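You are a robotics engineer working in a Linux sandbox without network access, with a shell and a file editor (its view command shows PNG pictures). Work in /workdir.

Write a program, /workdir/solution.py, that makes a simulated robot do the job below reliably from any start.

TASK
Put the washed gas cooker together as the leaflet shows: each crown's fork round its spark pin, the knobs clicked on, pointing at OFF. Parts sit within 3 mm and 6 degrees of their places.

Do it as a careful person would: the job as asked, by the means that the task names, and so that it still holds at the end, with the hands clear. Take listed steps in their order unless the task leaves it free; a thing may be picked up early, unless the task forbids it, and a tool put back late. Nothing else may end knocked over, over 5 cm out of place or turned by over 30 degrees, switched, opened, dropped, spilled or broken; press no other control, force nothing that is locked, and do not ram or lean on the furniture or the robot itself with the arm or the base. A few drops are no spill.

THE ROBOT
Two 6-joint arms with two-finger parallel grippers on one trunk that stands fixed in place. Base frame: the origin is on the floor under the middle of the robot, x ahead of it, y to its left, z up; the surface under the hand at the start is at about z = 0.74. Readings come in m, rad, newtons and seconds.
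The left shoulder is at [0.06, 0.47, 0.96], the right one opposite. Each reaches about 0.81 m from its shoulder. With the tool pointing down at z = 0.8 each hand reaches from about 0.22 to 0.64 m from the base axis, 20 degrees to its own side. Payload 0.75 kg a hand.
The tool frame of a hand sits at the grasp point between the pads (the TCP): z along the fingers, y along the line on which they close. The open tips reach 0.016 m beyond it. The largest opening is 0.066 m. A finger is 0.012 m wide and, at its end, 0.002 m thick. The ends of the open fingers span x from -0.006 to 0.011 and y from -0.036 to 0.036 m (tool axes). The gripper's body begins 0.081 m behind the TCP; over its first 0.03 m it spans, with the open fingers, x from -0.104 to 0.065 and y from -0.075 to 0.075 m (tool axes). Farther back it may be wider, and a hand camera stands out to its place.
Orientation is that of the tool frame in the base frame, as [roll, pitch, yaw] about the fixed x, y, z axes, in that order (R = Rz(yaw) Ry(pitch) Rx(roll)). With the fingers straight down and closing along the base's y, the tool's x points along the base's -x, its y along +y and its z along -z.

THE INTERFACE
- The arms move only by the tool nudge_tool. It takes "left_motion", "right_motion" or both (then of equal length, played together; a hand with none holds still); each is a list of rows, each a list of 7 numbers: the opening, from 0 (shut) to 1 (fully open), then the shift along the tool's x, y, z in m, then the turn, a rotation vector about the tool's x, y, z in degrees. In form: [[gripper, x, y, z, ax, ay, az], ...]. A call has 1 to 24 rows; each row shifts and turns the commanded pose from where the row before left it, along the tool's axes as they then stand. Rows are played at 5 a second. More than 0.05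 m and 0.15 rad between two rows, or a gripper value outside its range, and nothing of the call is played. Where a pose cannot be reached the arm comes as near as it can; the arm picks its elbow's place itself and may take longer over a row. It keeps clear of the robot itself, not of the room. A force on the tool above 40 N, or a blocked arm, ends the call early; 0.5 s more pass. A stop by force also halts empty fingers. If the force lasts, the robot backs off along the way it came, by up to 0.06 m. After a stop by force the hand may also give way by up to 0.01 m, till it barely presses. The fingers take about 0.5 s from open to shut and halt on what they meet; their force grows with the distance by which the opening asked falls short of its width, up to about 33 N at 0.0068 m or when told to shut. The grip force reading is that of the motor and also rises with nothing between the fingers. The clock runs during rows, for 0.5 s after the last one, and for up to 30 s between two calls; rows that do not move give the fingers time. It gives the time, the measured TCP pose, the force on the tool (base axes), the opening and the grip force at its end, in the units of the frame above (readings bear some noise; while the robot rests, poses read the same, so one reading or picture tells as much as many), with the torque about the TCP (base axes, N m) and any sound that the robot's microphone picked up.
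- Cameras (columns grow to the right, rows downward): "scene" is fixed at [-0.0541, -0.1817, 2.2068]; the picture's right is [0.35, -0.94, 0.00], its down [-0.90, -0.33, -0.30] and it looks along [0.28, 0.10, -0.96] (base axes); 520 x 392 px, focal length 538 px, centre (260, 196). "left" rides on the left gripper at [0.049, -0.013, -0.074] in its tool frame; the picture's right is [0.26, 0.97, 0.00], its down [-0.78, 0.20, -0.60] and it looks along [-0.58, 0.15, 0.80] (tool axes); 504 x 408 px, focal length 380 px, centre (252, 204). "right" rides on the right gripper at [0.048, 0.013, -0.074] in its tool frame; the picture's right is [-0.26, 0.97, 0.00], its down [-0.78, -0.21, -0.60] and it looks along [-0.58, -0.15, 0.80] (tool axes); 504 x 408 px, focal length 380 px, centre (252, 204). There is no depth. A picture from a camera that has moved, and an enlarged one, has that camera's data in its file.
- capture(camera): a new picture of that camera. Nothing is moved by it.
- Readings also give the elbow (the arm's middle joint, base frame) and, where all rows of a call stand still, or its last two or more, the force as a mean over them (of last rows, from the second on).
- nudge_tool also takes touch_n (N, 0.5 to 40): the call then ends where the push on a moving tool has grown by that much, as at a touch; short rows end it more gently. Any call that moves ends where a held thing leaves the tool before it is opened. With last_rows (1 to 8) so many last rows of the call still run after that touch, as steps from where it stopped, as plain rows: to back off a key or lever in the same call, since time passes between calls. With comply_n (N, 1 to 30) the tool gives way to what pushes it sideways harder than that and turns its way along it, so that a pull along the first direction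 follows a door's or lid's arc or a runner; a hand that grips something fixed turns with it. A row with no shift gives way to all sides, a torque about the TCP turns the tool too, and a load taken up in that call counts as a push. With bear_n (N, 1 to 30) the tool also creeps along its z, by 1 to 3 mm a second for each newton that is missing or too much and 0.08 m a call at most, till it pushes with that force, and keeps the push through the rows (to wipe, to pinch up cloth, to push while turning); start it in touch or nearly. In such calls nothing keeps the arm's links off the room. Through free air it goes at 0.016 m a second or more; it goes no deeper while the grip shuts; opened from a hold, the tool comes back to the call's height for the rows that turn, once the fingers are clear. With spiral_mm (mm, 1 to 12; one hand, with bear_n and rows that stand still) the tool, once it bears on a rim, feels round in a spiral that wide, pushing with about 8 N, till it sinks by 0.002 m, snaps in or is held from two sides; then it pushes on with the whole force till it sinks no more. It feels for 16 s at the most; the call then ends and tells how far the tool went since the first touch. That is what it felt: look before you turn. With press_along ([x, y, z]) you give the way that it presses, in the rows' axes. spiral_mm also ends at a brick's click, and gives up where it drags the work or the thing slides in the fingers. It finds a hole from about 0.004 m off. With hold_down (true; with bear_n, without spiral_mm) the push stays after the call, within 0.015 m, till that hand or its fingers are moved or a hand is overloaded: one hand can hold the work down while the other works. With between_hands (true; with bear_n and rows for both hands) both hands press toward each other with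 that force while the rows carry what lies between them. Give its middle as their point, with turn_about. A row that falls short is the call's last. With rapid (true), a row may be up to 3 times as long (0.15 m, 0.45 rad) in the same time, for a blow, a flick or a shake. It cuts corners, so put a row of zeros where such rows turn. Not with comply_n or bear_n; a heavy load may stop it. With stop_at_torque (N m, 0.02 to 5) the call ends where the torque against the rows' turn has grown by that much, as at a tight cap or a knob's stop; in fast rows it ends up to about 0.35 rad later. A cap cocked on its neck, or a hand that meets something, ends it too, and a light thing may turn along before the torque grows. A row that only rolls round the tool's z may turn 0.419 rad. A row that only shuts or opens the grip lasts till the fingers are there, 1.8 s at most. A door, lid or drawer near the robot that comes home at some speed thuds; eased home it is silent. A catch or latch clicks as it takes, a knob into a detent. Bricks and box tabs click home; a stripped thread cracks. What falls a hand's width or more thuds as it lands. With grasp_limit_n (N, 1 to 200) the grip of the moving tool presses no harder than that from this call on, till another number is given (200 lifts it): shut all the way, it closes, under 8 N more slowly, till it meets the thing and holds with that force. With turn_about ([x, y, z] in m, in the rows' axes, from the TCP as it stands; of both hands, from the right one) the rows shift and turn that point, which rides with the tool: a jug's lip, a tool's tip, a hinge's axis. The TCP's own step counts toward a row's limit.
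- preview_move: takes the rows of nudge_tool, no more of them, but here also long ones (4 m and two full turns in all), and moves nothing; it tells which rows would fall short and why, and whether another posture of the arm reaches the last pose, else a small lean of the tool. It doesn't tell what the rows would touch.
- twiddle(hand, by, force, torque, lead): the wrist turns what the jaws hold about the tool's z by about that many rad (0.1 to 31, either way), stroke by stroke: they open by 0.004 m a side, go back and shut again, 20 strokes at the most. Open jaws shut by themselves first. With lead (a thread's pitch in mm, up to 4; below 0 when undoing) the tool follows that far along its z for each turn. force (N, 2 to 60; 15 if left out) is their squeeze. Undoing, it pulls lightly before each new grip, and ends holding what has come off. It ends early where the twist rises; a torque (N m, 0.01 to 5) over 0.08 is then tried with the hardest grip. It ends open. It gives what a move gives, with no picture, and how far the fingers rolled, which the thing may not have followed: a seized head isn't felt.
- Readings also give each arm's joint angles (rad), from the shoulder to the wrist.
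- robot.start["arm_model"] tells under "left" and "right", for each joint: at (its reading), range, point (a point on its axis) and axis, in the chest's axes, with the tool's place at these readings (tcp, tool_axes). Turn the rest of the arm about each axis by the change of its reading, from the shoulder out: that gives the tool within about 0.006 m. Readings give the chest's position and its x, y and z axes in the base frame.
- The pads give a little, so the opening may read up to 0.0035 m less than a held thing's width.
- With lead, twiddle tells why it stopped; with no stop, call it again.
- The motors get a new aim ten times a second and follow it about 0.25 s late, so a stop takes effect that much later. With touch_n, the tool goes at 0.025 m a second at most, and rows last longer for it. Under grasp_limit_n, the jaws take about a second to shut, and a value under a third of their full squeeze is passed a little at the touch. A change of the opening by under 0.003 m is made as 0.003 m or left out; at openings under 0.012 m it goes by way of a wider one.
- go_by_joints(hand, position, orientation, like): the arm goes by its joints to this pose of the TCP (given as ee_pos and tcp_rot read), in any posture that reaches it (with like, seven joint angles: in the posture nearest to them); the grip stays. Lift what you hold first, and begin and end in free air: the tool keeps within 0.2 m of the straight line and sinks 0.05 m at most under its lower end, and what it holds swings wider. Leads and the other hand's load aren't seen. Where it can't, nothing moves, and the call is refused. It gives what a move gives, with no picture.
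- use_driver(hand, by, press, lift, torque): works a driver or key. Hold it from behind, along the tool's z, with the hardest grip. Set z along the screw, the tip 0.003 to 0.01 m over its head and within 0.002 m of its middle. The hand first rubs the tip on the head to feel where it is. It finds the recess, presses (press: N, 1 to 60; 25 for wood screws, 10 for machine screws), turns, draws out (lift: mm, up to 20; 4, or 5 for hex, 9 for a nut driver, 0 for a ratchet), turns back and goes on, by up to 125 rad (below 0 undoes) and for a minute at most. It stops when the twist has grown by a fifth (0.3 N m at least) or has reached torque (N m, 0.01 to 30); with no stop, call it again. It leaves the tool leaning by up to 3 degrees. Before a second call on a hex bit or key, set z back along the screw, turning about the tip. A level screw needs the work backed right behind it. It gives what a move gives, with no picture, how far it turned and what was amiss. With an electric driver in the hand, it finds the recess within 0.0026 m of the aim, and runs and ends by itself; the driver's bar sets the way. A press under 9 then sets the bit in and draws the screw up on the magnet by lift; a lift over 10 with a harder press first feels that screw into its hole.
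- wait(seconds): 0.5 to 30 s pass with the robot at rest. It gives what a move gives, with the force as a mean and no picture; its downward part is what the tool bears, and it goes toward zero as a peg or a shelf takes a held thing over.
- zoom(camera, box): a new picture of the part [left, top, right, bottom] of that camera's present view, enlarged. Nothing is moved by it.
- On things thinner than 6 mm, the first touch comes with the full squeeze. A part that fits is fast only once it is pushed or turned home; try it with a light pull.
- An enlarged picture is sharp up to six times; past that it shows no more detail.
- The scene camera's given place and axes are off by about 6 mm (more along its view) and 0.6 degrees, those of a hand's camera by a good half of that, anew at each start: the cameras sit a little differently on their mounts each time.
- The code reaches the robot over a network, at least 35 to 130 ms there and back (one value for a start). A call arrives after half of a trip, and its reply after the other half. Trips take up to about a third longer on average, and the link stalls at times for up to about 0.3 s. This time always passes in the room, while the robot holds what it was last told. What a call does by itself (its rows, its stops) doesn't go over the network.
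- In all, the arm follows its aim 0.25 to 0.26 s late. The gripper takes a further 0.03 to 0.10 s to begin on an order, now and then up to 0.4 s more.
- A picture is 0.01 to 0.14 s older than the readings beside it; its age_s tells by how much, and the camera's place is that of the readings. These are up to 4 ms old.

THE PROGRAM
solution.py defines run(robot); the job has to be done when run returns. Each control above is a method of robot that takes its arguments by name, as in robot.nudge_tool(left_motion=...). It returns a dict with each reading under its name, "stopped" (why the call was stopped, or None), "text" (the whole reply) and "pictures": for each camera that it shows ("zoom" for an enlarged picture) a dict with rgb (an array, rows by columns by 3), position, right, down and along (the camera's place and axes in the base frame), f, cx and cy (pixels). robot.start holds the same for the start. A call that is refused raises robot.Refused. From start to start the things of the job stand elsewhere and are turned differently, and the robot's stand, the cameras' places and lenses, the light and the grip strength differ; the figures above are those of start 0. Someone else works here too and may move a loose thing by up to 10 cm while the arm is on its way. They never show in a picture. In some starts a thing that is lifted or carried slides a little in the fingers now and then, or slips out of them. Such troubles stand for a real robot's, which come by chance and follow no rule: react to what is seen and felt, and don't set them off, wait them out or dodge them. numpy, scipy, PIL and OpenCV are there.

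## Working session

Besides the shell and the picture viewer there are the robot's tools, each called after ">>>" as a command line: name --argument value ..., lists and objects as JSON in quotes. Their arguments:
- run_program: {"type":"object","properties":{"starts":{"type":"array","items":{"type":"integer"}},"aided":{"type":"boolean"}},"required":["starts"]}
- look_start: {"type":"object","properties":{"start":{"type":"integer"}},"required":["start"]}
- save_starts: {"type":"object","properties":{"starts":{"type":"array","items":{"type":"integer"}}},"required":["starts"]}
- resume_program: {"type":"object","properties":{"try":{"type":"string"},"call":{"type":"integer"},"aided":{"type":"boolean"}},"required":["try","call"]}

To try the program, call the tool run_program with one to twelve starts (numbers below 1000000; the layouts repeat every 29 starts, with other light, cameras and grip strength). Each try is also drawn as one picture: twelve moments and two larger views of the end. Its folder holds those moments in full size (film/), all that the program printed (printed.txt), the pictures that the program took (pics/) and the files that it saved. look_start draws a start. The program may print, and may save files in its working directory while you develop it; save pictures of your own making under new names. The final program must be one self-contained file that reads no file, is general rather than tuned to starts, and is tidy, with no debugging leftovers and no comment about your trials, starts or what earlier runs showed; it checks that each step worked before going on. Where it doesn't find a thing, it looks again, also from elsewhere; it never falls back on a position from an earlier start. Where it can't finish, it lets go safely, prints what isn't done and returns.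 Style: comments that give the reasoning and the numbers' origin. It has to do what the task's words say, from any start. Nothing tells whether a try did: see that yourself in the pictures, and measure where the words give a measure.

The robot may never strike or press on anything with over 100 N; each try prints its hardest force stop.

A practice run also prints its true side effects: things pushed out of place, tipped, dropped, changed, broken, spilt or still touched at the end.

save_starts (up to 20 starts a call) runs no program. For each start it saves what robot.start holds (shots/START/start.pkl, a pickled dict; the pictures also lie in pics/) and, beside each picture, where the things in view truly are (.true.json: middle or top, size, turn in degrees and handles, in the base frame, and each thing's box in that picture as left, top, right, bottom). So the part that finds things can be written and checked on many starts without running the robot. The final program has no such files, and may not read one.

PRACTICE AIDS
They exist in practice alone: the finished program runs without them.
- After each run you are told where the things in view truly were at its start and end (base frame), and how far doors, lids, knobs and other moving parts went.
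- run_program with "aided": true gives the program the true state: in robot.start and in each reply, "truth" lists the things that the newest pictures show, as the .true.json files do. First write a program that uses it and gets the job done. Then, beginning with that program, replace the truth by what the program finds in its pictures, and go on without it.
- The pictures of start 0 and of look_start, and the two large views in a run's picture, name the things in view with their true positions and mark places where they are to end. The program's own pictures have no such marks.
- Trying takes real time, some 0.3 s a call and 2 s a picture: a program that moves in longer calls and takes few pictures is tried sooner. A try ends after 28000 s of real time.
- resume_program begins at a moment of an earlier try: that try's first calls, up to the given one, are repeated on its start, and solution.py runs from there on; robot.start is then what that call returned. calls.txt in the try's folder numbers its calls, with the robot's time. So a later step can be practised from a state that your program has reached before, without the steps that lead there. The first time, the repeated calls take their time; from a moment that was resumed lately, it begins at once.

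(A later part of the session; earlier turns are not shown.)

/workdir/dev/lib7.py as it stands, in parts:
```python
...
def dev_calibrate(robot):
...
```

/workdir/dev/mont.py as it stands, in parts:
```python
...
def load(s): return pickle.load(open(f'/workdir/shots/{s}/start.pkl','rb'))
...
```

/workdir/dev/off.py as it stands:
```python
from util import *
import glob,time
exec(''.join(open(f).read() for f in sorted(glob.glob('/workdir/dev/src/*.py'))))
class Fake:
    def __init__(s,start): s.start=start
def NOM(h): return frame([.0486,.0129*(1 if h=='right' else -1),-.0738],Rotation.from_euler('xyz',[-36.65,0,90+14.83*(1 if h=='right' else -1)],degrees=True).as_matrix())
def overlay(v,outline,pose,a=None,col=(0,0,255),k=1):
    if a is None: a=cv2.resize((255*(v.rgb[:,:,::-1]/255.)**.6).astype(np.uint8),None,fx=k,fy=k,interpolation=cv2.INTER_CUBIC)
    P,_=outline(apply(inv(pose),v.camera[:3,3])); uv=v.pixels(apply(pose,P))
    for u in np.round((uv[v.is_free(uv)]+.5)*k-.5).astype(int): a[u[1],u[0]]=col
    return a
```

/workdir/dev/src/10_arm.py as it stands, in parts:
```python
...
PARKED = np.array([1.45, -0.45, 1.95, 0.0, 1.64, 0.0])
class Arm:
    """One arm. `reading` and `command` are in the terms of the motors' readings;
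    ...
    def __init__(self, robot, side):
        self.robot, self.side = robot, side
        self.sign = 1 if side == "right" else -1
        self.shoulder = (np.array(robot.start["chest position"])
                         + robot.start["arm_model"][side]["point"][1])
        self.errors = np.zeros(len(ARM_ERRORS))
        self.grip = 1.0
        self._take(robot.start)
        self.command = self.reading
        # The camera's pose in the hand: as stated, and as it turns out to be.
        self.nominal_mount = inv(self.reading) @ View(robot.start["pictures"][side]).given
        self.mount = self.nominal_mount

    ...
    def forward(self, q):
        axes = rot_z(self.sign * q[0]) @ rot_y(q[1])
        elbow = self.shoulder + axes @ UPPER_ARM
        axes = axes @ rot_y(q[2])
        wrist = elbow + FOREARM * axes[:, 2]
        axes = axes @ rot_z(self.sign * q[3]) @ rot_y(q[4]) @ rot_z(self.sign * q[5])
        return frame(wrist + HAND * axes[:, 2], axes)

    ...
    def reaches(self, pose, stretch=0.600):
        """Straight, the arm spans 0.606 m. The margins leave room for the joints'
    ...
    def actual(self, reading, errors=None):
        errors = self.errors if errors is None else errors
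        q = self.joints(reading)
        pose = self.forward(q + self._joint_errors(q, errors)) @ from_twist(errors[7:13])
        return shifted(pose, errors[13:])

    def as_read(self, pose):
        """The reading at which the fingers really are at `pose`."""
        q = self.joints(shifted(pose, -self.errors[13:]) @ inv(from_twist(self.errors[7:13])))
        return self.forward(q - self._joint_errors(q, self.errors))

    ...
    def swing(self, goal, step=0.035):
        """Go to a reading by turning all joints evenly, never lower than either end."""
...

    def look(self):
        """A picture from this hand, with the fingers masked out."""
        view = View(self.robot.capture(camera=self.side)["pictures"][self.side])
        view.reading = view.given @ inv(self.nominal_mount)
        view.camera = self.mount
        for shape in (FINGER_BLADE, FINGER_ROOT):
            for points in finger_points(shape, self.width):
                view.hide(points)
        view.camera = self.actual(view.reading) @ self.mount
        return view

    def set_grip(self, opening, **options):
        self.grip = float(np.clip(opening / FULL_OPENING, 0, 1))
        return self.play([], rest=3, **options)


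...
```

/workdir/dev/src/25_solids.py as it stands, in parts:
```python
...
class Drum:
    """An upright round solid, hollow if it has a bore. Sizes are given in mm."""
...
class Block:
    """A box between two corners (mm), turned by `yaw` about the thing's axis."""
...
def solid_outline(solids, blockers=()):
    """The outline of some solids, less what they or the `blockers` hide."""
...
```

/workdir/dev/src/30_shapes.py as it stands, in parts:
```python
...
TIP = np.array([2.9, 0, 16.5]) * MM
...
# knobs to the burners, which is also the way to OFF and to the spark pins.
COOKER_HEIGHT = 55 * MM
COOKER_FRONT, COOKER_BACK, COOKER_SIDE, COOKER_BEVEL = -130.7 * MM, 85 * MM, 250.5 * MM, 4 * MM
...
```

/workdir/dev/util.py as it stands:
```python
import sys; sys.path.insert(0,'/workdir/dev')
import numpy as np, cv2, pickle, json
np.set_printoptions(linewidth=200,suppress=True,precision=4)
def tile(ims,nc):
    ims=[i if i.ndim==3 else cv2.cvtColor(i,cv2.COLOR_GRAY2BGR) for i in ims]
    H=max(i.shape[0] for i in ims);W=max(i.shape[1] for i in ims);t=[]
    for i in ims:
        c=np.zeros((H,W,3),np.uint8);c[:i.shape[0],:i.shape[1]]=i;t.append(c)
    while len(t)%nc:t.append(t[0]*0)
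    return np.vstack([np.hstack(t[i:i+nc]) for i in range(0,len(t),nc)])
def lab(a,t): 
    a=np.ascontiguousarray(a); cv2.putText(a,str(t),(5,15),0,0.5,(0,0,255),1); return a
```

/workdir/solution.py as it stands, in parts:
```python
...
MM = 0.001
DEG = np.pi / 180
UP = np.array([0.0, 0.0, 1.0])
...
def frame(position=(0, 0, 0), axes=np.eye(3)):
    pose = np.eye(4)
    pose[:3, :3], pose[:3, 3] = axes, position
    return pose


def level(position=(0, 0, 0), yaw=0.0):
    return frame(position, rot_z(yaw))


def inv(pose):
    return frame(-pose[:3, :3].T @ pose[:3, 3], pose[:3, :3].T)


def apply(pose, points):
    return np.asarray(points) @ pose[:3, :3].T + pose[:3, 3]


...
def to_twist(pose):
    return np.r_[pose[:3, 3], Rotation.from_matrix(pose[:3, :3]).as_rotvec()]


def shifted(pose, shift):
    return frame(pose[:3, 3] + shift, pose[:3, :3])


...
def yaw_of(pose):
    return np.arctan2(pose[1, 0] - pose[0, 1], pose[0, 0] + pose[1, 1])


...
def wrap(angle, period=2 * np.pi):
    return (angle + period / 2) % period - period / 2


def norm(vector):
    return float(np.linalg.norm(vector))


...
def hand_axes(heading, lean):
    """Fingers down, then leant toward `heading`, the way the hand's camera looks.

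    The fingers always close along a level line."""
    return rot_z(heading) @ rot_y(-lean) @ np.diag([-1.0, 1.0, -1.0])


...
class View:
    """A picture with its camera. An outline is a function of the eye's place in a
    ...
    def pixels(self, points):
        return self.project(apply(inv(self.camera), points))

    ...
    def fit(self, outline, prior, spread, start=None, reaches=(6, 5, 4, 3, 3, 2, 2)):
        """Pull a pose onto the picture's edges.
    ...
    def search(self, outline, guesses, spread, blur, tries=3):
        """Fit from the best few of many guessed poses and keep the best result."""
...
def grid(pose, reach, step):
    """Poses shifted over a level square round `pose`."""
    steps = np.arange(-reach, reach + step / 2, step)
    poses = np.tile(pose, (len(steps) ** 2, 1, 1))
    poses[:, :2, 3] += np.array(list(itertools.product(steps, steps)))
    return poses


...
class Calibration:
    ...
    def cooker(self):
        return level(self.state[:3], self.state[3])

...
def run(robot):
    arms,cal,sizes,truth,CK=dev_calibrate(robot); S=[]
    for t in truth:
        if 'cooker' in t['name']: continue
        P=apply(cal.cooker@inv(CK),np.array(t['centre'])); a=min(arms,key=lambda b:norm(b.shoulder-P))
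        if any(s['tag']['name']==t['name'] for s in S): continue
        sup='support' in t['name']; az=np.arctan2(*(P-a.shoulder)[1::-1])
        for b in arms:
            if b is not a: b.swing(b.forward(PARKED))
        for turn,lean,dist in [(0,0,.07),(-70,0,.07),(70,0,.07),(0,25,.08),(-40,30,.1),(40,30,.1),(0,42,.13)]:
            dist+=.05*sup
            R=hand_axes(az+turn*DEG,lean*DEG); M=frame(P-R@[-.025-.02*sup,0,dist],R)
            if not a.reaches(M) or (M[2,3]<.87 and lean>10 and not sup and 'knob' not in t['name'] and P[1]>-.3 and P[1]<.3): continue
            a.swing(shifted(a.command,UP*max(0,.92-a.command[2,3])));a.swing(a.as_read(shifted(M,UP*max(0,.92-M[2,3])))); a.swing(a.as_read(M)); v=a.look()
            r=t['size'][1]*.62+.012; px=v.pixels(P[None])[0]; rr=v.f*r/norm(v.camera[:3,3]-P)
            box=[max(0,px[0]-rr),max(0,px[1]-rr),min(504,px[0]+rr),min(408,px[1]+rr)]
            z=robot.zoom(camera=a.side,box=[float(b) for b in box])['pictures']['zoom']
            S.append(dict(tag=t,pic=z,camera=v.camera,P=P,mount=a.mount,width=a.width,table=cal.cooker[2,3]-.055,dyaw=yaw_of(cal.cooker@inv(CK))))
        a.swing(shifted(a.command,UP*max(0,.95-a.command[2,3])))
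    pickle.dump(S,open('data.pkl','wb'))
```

```bash
cd /workdir; python - <<'E'
p='dev/src/10_arm.py'; s=open(p).read()
s=s.replace('''    def look(self):''','''    def steer(self, goal, point, gain=(1, 1, 1), **options):
        """Move the command by what `point` (in the hand) still lacks to the hand's `goal`."""
        pose = self.pose
        shift = (apply(goal, point) - apply(pose, point)) * gain
        turn = Rotation.from_matrix(goal[:3, :3] @ pose[:3, :3].T).as_rotvec()
        # Turns within the wrist's friction would only stir the fingers sideways.
        turn = turn * np.clip(1 - 0.4 * DEG / (norm(turn) + 1e-9), 0, 1)
        aim = self.actual(self.command)
        axes = Rotation.from_rotvec(turn).as_matrix() @ aim[:3, :3]
        return self.play([self.as_read(frame(apply(aim, point) + shift - axes @ point, axes))], **options)

    def settle(self, goal, point=TIP, sideways=0.6 * MM, height=2 * MM, rounds=8):
        """Friction leaves the hand millimetres off its command, so correct by the readings."""
        for _ in range(rounds):
            miss = apply(goal, point) - apply(self.pose, point)
            low = abs(miss[2]) > height
            if norm(miss[:2]) < sideways and not low:
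                return True
            if self.steer(goal, point, (0.8, 0.8, 0.8 * low)):
                break
        return False

    def look(self):''')
open(p,'w').write(s)
E
git init -q 2>/dev/null; mv dev/src/10_arm.py dev/src/35_arm.py; mv dev/src/30_shapes.py dev/src/30_things.py
cat >> dev/src/30_things.py <<'E'
def crown_solids(size):
    radius, hole = {"small": (21, 5.8), "medium": (25, 7.3), "large": (29, 8.8)}[size]
    return [Drum(radius - 0.45, 14, 21, radius - 8.2, crease=True), Drum(radius, 9, 14, hole, crease=True),
            Block((radius - 1, 4.2, 9), (radius + 11, 7.2, 14), 0.5, step=1.2),
            Block((radius - 1, -7.2, 9), (radius + 11, -4.2, 14), 0.5, step=1.2)]


def cap_solids(size):
    return [Drum({"small": 21.5, "medium": 25.5, "large": 29.5}[size], 5, 11, bevel=1)]


KNOB_SOLIDS = [Drum(16, 0, 12, bevel=0.7), Block((-15.2, -5.7, 12), (15.2, 5.7, 25.5), 2.3, step=1.5),
               Block((2.3, -1.25, 25.5), (13.4, 1.25, 25.9), step=1.0)]
SUPPORT_SOLIDS = [Drum(59.4, 0, 10, 55, 0.3)] + [
    Block(low, (63.6, 2.25, 45.5), 0.9, (k + 0.5) * np.pi / 2, 3.7)
    for k in range(4) for low in ((55.5, -2.25, 1), (34.3, -2.25, 37))]


E
sed -i 's/^COOKER_HEIGHT = 55/COOKER_HEIGHT = 58/' dev/src/30_things.py
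cat >> dev/lib7.py <<'E'
_play=Arm.play
def play(self,*a,**k):
    r=_play(self,*a,**k)
    if r: print('   STOP',self.side,r,self.reply['time'],self.pose[:3,3].round(4),self.force)
    return r
Arm.play=play
np.set_printoptions(linewidth=200,suppress=True,precision=2)
def T6(p): return to_twist(p)*[1e3,1e3,1e3,57.3,57.3,57.3]
def solids_of(name):
    w=name.split()
    return {'crown':lambda:crown_solids(w[0]),'cap':lambda:cap_solids(w[0]),'knob':lambda:KNOB_SOLIDS,'support':lambda:SUPPORT_SOLIDS}[w[-1]]()
def high(a,z=.93): a.swing(shifted(a.command,UP*max(0,z-a.command[2,3])))
def goto(a,M): high(a); a.swing(a.as_read(shifted(M,UP*max(0,.93-M[2,3])))); a.swing(a.as_read(M))
def dev_pick(a,t,cal,CK):
    name=t['name']; kind=name.split()[-1]; out=solid_outline(solids_of(name))
    P=apply(cal.cooker@inv(CK),np.array(t['centre'])); az=np.arctan2(*(P-a.shoulder)[1::-1]); yaw=(t['yaw']+90)*DEG
    part=level([*P[:2],cal.cooker[2,3]-COOKER_HEIGHT],yaw)
    def grasp(part):
        yaw=yaw_of(part)
        if kind=='knob': h=az+wrap(yaw-az,np.pi)
        elif kind=='support': h=az+wrap(yaw+np.pi/4-az,np.pi/2)
        elif kind=='crown': h=az+wrap(yaw-az,np.pi)*.6
        else: h=az
        tip=part[:3,3]+UP*{'crown':11,'cap':4,'knob':14,'support':35}[kind]*MM
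        if kind=='support': tip=tip-.042*np.array([np.cos(h),np.sin(h),0])
        for l in range(0,45,5):
            R=hand_axes(h,l*DEG); G=frame(tip-R@TIP,R)
            if a.reaches(G,.59): return G
    G=grasp(part); goto(a,G@frame([.01,0,-.055])); v=a.look()
    f=v.search(out,grid(part,16*MM,1*MM),[5*MM,5*MM,2*MM,.3*DEG,.3*DEG,5*DEG],2.0); print(name,'seen',round(f.share,2),T6(inv(part)@f.pose))
    part=level(f.pose[:3,3],yaw_of(f.pose)); G=grasp(part)
    if kind in('knob','support'): a.set_grip(.035)
    for back in(.03,.012,0):
        H=shifted(G,UP*back); a.steer(H,TIP); e=[(apply(H,TIP)-apply(a.pose,TIP))*1e3]
        for k in range(5):
            ok=a.settle(H,rounds=1); e.append((apply(H,TIP)-apply(a.pose,TIP))*1e3)
            if ok: break
        print('  settle',back,*[x.round(1) for x in e[:-1]])
        if back==.03:
            v=a.look(); f=v.fit(out,part,[3*MM,3*MM,2*MM,.3*DEG,.3*DEG,3*DEG]); print('  again',round(f.share,2),T6(inv(part)@f.pose)); part=level(f.pose[:3,3],yaw_of(f.pose)); G=grasp(part)
    held=inv(a.pose)@part; a.set_grip(0); print('  width',a.width,a.reply[a.side+'_grasp_force'],'moved',T6(inv(G)@a.pose))
    def inhand(held):
        v=a.look(); v.camera=a.mount; f=v.fit(out,held,[2*MM]*3+[3*DEG]*3,reaches=(8,6,5,4,3,3,2,2)); print('  held',round(f.share,2),round(f.hits),T6(inv(held)@f.pose),a.width); return f.pose,v
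    held,v0=inhand(held); a.play([shifted(a.command,UP*.05)]); held,v=inhand(held)
    return part,G,held,v,inhand
E
cat > dev/e8.py <<'E'
def run(robot):
    arms,cal,sizes,truth,CK=dev_calibrate(robot); S=[]; done=set()
    for t in truth:
        if t['name'] not in('small flame crown','large flame cap','gas knob','round pot support') or t['name'] in done: continue
        done.add(t['name']); P=np.array(t['centre']); a=min(arms,key=lambda b:norm(b.shoulder-P)); b=arms[1-arms.index(a)]
        part,G,held,v,inhand=dev_pick(a,t,cal,CK); S.append(dict(tag=t,kind='hand',rgb=v.rgb,f=v.f,centre=v.centre,mount=a.mount,held=held,width=a.width))
        high(a,1.0); sup='support' in t['name']
        for lean in(95,55,25):
            a.swing(a.as_read(frame([.35,-.05*a.sign,1.02],hand_axes(a.sign*80*DEG,lean*DEG))))
            Q=(a.pose@held)[:3,3]; R=hand_axes(-a.sign*100*DEG,50*DEG); B=frame(Q-R@[-.035-.04*sup,0,.07+.07*sup],R); b.swing(b.as_read(B)); w=b.look()
            px=w.pixels(Q[None])[0]; rr=w.f*(t['size'][1]*.6+.008)/norm(w.camera[:3,3]-Q)
            z=robot.zoom(camera=b.side,box=[float(x) for x in(max(0,px[0]-rr),max(0,px[1]-rr),min(504,px[0]+rr),min(408,px[1]+rr))])['pictures']['zoom']
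            S.append(dict(tag=t,kind='show',pic=z,camera=w.camera,part=a.pose@held,hand=a.pose))
        b.swing(b.forward(PARKED)); goto(a,shifted(G,UP*.04)); held,v=inhand(held); H=part@inv(held)
        a.steer(shifted(H,UP*.012),TIP); a.settle(shifted(H,UP*.012)); a.steer(H,TIP); a.settle(H,rounds=3); print('  put',T6(inv(H)@a.pose))
        a.set_grip(min(.066,a.width+.02)); a.play([shifted(a.command,UP*.05)]); a.set_grip(.066); high(a); a.swing(a.forward(PARKED))
    pickle.dump(S,open('data.pkl','wb'))
E
cat dev/src/*.py dev/lib7.py dev/e8.py > solution.py
```

```text
(no output)
```

>>> run_program --starts '[7]' --aided true

```text
start 7: the program ran to its end; ended at 348 s after 263 calls; force stops 1, the hardest at 45 N; side effects: none; picture: runs/011_start7/film.png
truly, at the start (base frame, m): table-top gas cooker middle [0.366, -0.015, 0.781], turned 94.0 degrees; large flame crown middle [0.617, -0.251, 0.75], turned -176.0 degrees; large flame cap middle [0.48, -0.559, 0.746], turned -10.0 degrees; round pot support middle [0.351, 0.335, 0.763], turned 13.0 degrees; small flame crown middle [0.568, 0.205, 0.75], turned -60.0 degrees; small flame cap middle [0.563, -0.106, 0.746], turned -62.0 degrees; round pot support middle [0.582, 0.38, 0.763], turned -39.0 degrees; medium flame crown middle [0.563, 0.091, 0.75], turned -153.0 degrees; medium flame cap middle [0.555, 0.008, 0.746], turned -99.0 degrees; round pot support middle [0.282, -0.475, 0.763], turned 138.0 degrees; gas knob middle [0.434, -0.347, 0.753], turned -11.0 degrees; gas knob middle [0.463, -0.42, 0.753], turned 100.0 degrees; gas knob middle [0.623, -0.398, 0.753], turned -61.0 degrees
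truly, at the end (base frame, m): table-top gas cooker middle [0.366, -0.015, 0.781], turned 94.0 degrees; large flame crown middle [0.617, -0.251, 0.75], turned -176.0 degrees; large flame cap middle [0.481, -0.559, 0.746], turned -10.0 degrees; round pot support middle [0.355, 0.335, 0.763], turned 13.0 degrees; small flame crown middle [0.571, 0.204, 0.75], turned -70.0 degrees; small flame cap middle [0.563, -0.106, 0.746], turned -62.0 degrees; round pot support middle [0.615, 0.396, 0.763], turned -22.0 degrees; medium flame crown middle [0.563, 0.091, 0.75], turned -153.0 degrees; medium flame cap middle [0.555, 0.008, 0.746], turned -99.0 degrees; round pot support middle [0.282, -0.475, 0.763], turned 138.0 degrees; gas knob middle [0.435, -0.347, 0.753], turned -9.0 degrees; gas knob middle [0.463, -0.42, 0.753], turned 100.0 degrees; gas knob middle [0.623, -0.398, 0.753], turned -61.0 degrees
0.7]
  settle 0 [ 1.8 -1.1 -1.4] [ 2.2 -1.2  1.2] [ 0.9 -1.   0.9] [ 0.5 -0.7  1.9] [-0.8 -0.5  1.5]
  width 0.0577 29.1 moved [-0.94  0.14  1.59 -0.02  0.16 -0.31]
  held 0.96 51 [ 0.07  0.08 -0.56 -0.02 -0.06  0.  ] 0.0577
  held 0.95 50 [ 0.04  0.04  0.14 -0.05  0.12  0.  ] 0.0577
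  held 0.99 52 [ 0.03  0.01  0.03  0.06 -0.2   0.  ] 0.0577
  put [-0.62 -0.19  0.28 -0.09  0.11 -0.05]
round pot support seen 0.62 [1.89 4.19 1.49 0.07 0.09 0.46]
  settle 0.03 [-1.3  0.5 -1.6] [-1.1  0.5 -0.1] [ 0.8 -0.8  0.3] [ 1.6 -1.   0.7] [ 2.6 -0.8  1.7]
  again 0.55 [-0.19 -0.38 -0.13  0.09  0.08 -0.09]
  settle 0.012 [-2.4  1.  -1.9] [-2.2  0.6 -1.3] [-0.4 -0.2 -0.2]
  settle 0 [-1.5  0.3 -3.4] [-0.3 -0.1 -0.3]
  width 0.0044 28.8 moved [ 0.25  0.05  0.22 -0.05 -0.18  0.14]
  held 0.55 60 [-0.1  -0.2   1.58  0.61 -0.95 -0.24] 0.0044
  held 0.62 66 [-0.03 -0.32 -0.61 -0.19 -0.36  0.04] 0.0044
  held 0.63 68 [ 0.74  0.71 -0.35  0.48  0.03  0.19] 0.0044
  put [-3.74  0.87 -1.25 -0.33 -0.87 -0.12]
small flame crown seen 0.68 [-10.51   2.21   1.7   -0.03  -0.12   0.02]
  settle 0.03 [0.9 0.  0.9] [ 2.3 -1.   4.9] [ 0.7 -0.4  0.1] [-0.6  0.4  0.7] [-1.4 -0.5  0.6]
  again 0.64 [-0.01 -0.22  0.18  0.03 -0.19 -0.4 ]
  settle 0.012 [-1.7  0.6 -4.9] [0.6 0.1 1.1] [0.7 0.1 1.3] [ 1.6 -0.4  3.8] [0.2 0.3 0.6]
  settle 0 [-0.3  0.7 -2.9] [-0.5  0.7 -1.6] [-0.9  1.  -1.2] [0.7 0.1 1.3] [ 0.9 -0.1  1.6]
  width 0.0407 28.7 moved [ 0.23  0.52  1.74 -0.12  0.02  0.25]
  held 0.54 191 [ 0.14  0.42  0.17  0.12 -0.69  0.31] 0.0407
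  held 0.54 189 [-0.01  0.03 -0.    0.05 -0.04 -0.59] 0.0407
  held 0.22 76 [ 0.44 -0.17  1.86 -0.17 -5.22 -1.46] 0.0396
   STOP left stopped in row 4 (left hand): the force on the tool passed its limit at 45 N (the readings are from after the stop); the commanded pose is now the measured one 274.4 [0.63 0.26 0.77] [-0.8 -0.7  1. ]
  put [-3.21 -0.36 -7.87  0.33 -0.94 -0.02]
gas knob seen 0.9 [-4.23  1.33  0.32  0.27  0.02  1.51]
  settle 0.03 [ 0.7  0.8 -0.6] [ 1.   0.4 -0.1] [1.4 0.7 0.7] [1.1 0.4 1.5] [0.6 0.2 1.9]
  again 0.82 [ 0.28  0.17 -0.44  0.16  0.05 -0.82]
  settle 0.012 [-0.2  0.4 -1.2]
  settle 0 [-3.1 -0.7 -0.8] [-1.6 -0.4  0.7] [-0.7 -0.1  0.9] [-0.1  0.2  1.6]
  width 0.0107 28.8 moved [ 0.43  0.56  1.73 -0.23  0.21  0.02]
  held 0.76 56 [ 1.03 -0.14 -1.46  0.15 -1.77 -0.63] 0.0107
  held 0.85 63 [ 0.14 -0.07 -0.61  0.14 -0.03 -0.08] 0.0107
  held 0.89 65 [ 0.07  0.02 -0.25  0.18  0.09 -0.01] 0.0107
  put [-0.43 -0.21 -0.54  0.1  -0.1   0.01]
```

```bash
cd /workdir; cat > dev/t15.py <<'E'
from off import *
S=pickle.load(open('runs/011_start7/data.pkl','rb'))
ims=[(255*((s['rgb'] if s['kind']=='hand' else s['pic']['rgb'])[:,:,::-1]/255.)**.55).astype(np.uint8) for s in S]
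cv2.imwrite('dev/a.png',tile(ims,4))
E
python dev/t15.py; head -8 runs/011_start7/printed.txt
```

```text
['large', 'small', 'medium'] [-0. -0.  0.  0.  0.  0.]
large flame cap seen 0.98 [-7.36  2.41 -3.17  0.09 -0.04 -0.  ]
  settle 0.03 [ 3.4 -5.1  2.4] [-1.1 -0.4  2.2] [-0.9 -0.4  2.2] [0.2 0.4 2.2] [0.8 0.3 2.1]
  again 0.98 [0.22 0.25 0.32 0.02 0.04 0.  ]
  settle 0.012 [-2.4  2.1 -9.1] [-3.6  1.1 -3.5] [-0.7  0.5 -0.2] [-0.1  0.2  0.7]
  settle 0 [ 1.8 -1.1 -1.4] [ 2.2 -1.2  1.2] [ 0.9 -1.   0.9] [ 0.5 -0.7  1.9] [-0.8 -0.5  1.5]
  width 0.0577 29.1 moved [-0.94  0.14  1.59 -0.02  0.16 -0.31]
  held 0.96 51 [ 0.07  0.08 -0.56 -0.02 -0.06  0.  ] 0.0577
```

View /workdir/dev/a.png

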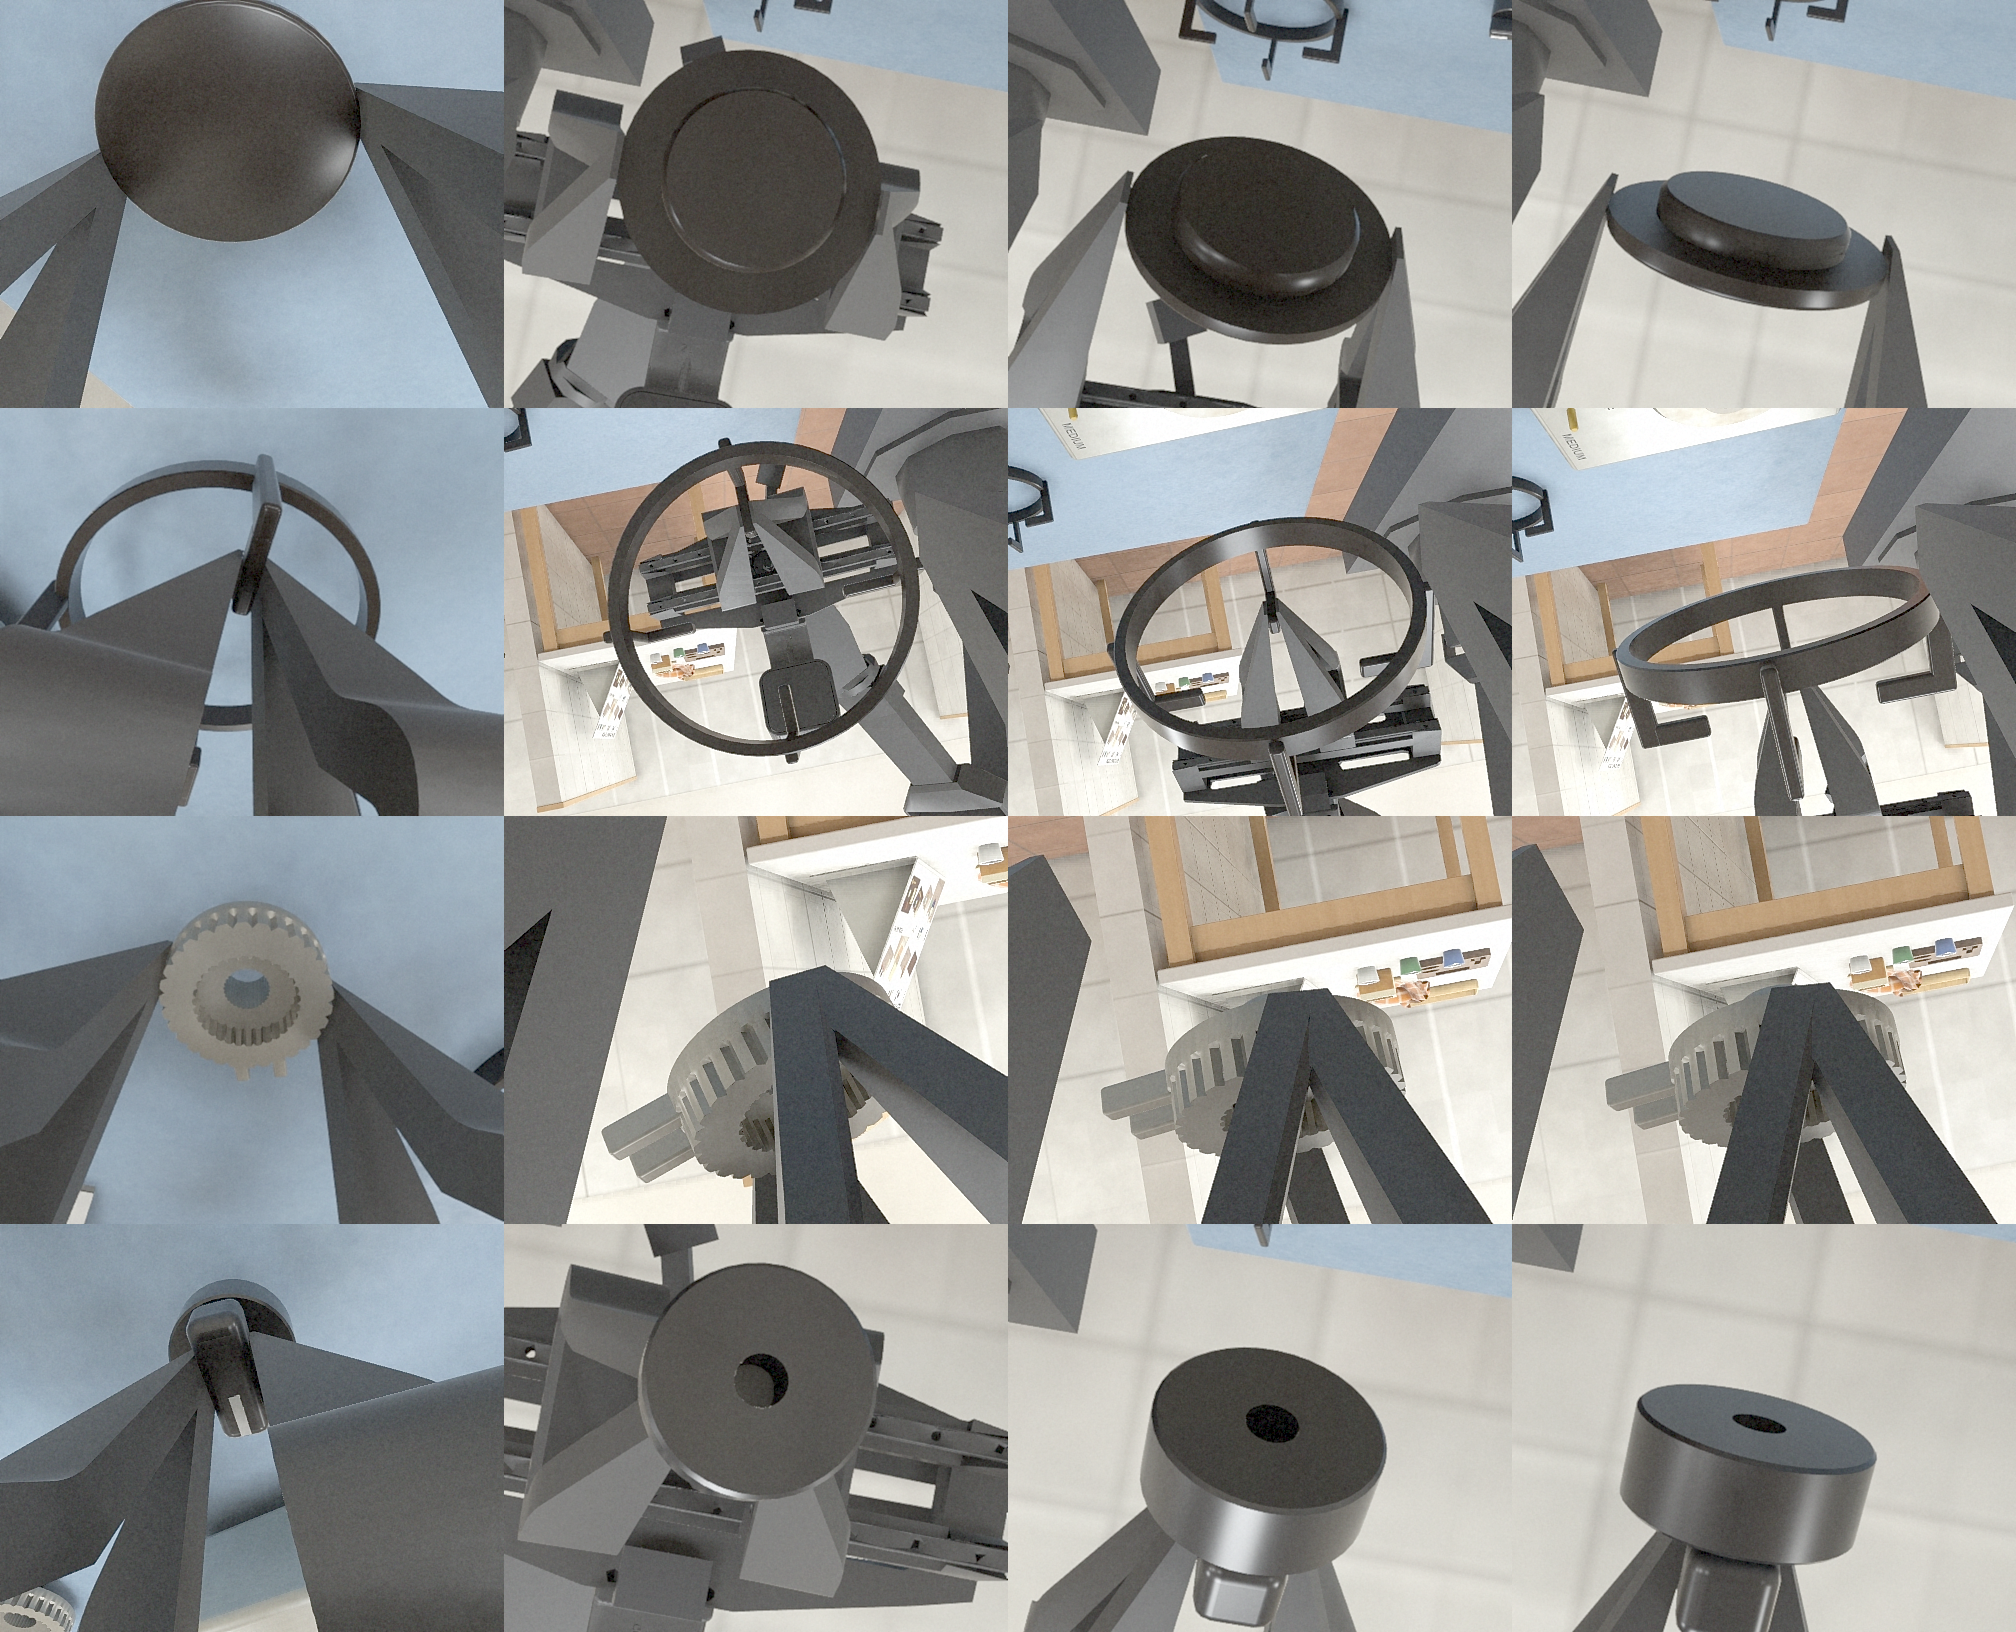

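```bash
cd /workdir; cat > dev/e9.py <<'E'
import pickle
def run(robot):
    arms=[Arm(robot,s) for s in('left','right')]; S=[]
    for a in arms:
        a.play([shifted(a.command,UP*max(0,1.03-a.command[2,3]))]); a.swing(a.forward(PARKED))
    r=robot.capture(camera='scene'); S.append(r['pictures']['scene']); v=View(S[0]); H,W=v.rgb.shape[:2]
    for x in(0.28,0.62):
        for y in(0.5,0,-0.5):
            px=v.pixels(np.array([[x+i*.25,y+j*.33,.77] for i in(-1,1) for j in(-1,1)])); lo=np.maximum(px.min(0),0); hi=np.minimum(px.max(0),[W,H])
            S.append(robot.zoom(camera='scene',box=[float(b) for b in(*lo,*hi)])['pictures']['zoom'])
    pickle.dump((S,r['truth'],robot.start['truth']),open('data.pkl','wb'))
E
cat dev/src/*.py dev/e9.py > solution.py; rm -rf .git; df -h . | tail -1; du -sh runs
```

```text
/dev/vda        252G  1.8G   80G   3% /
316M	runs
```

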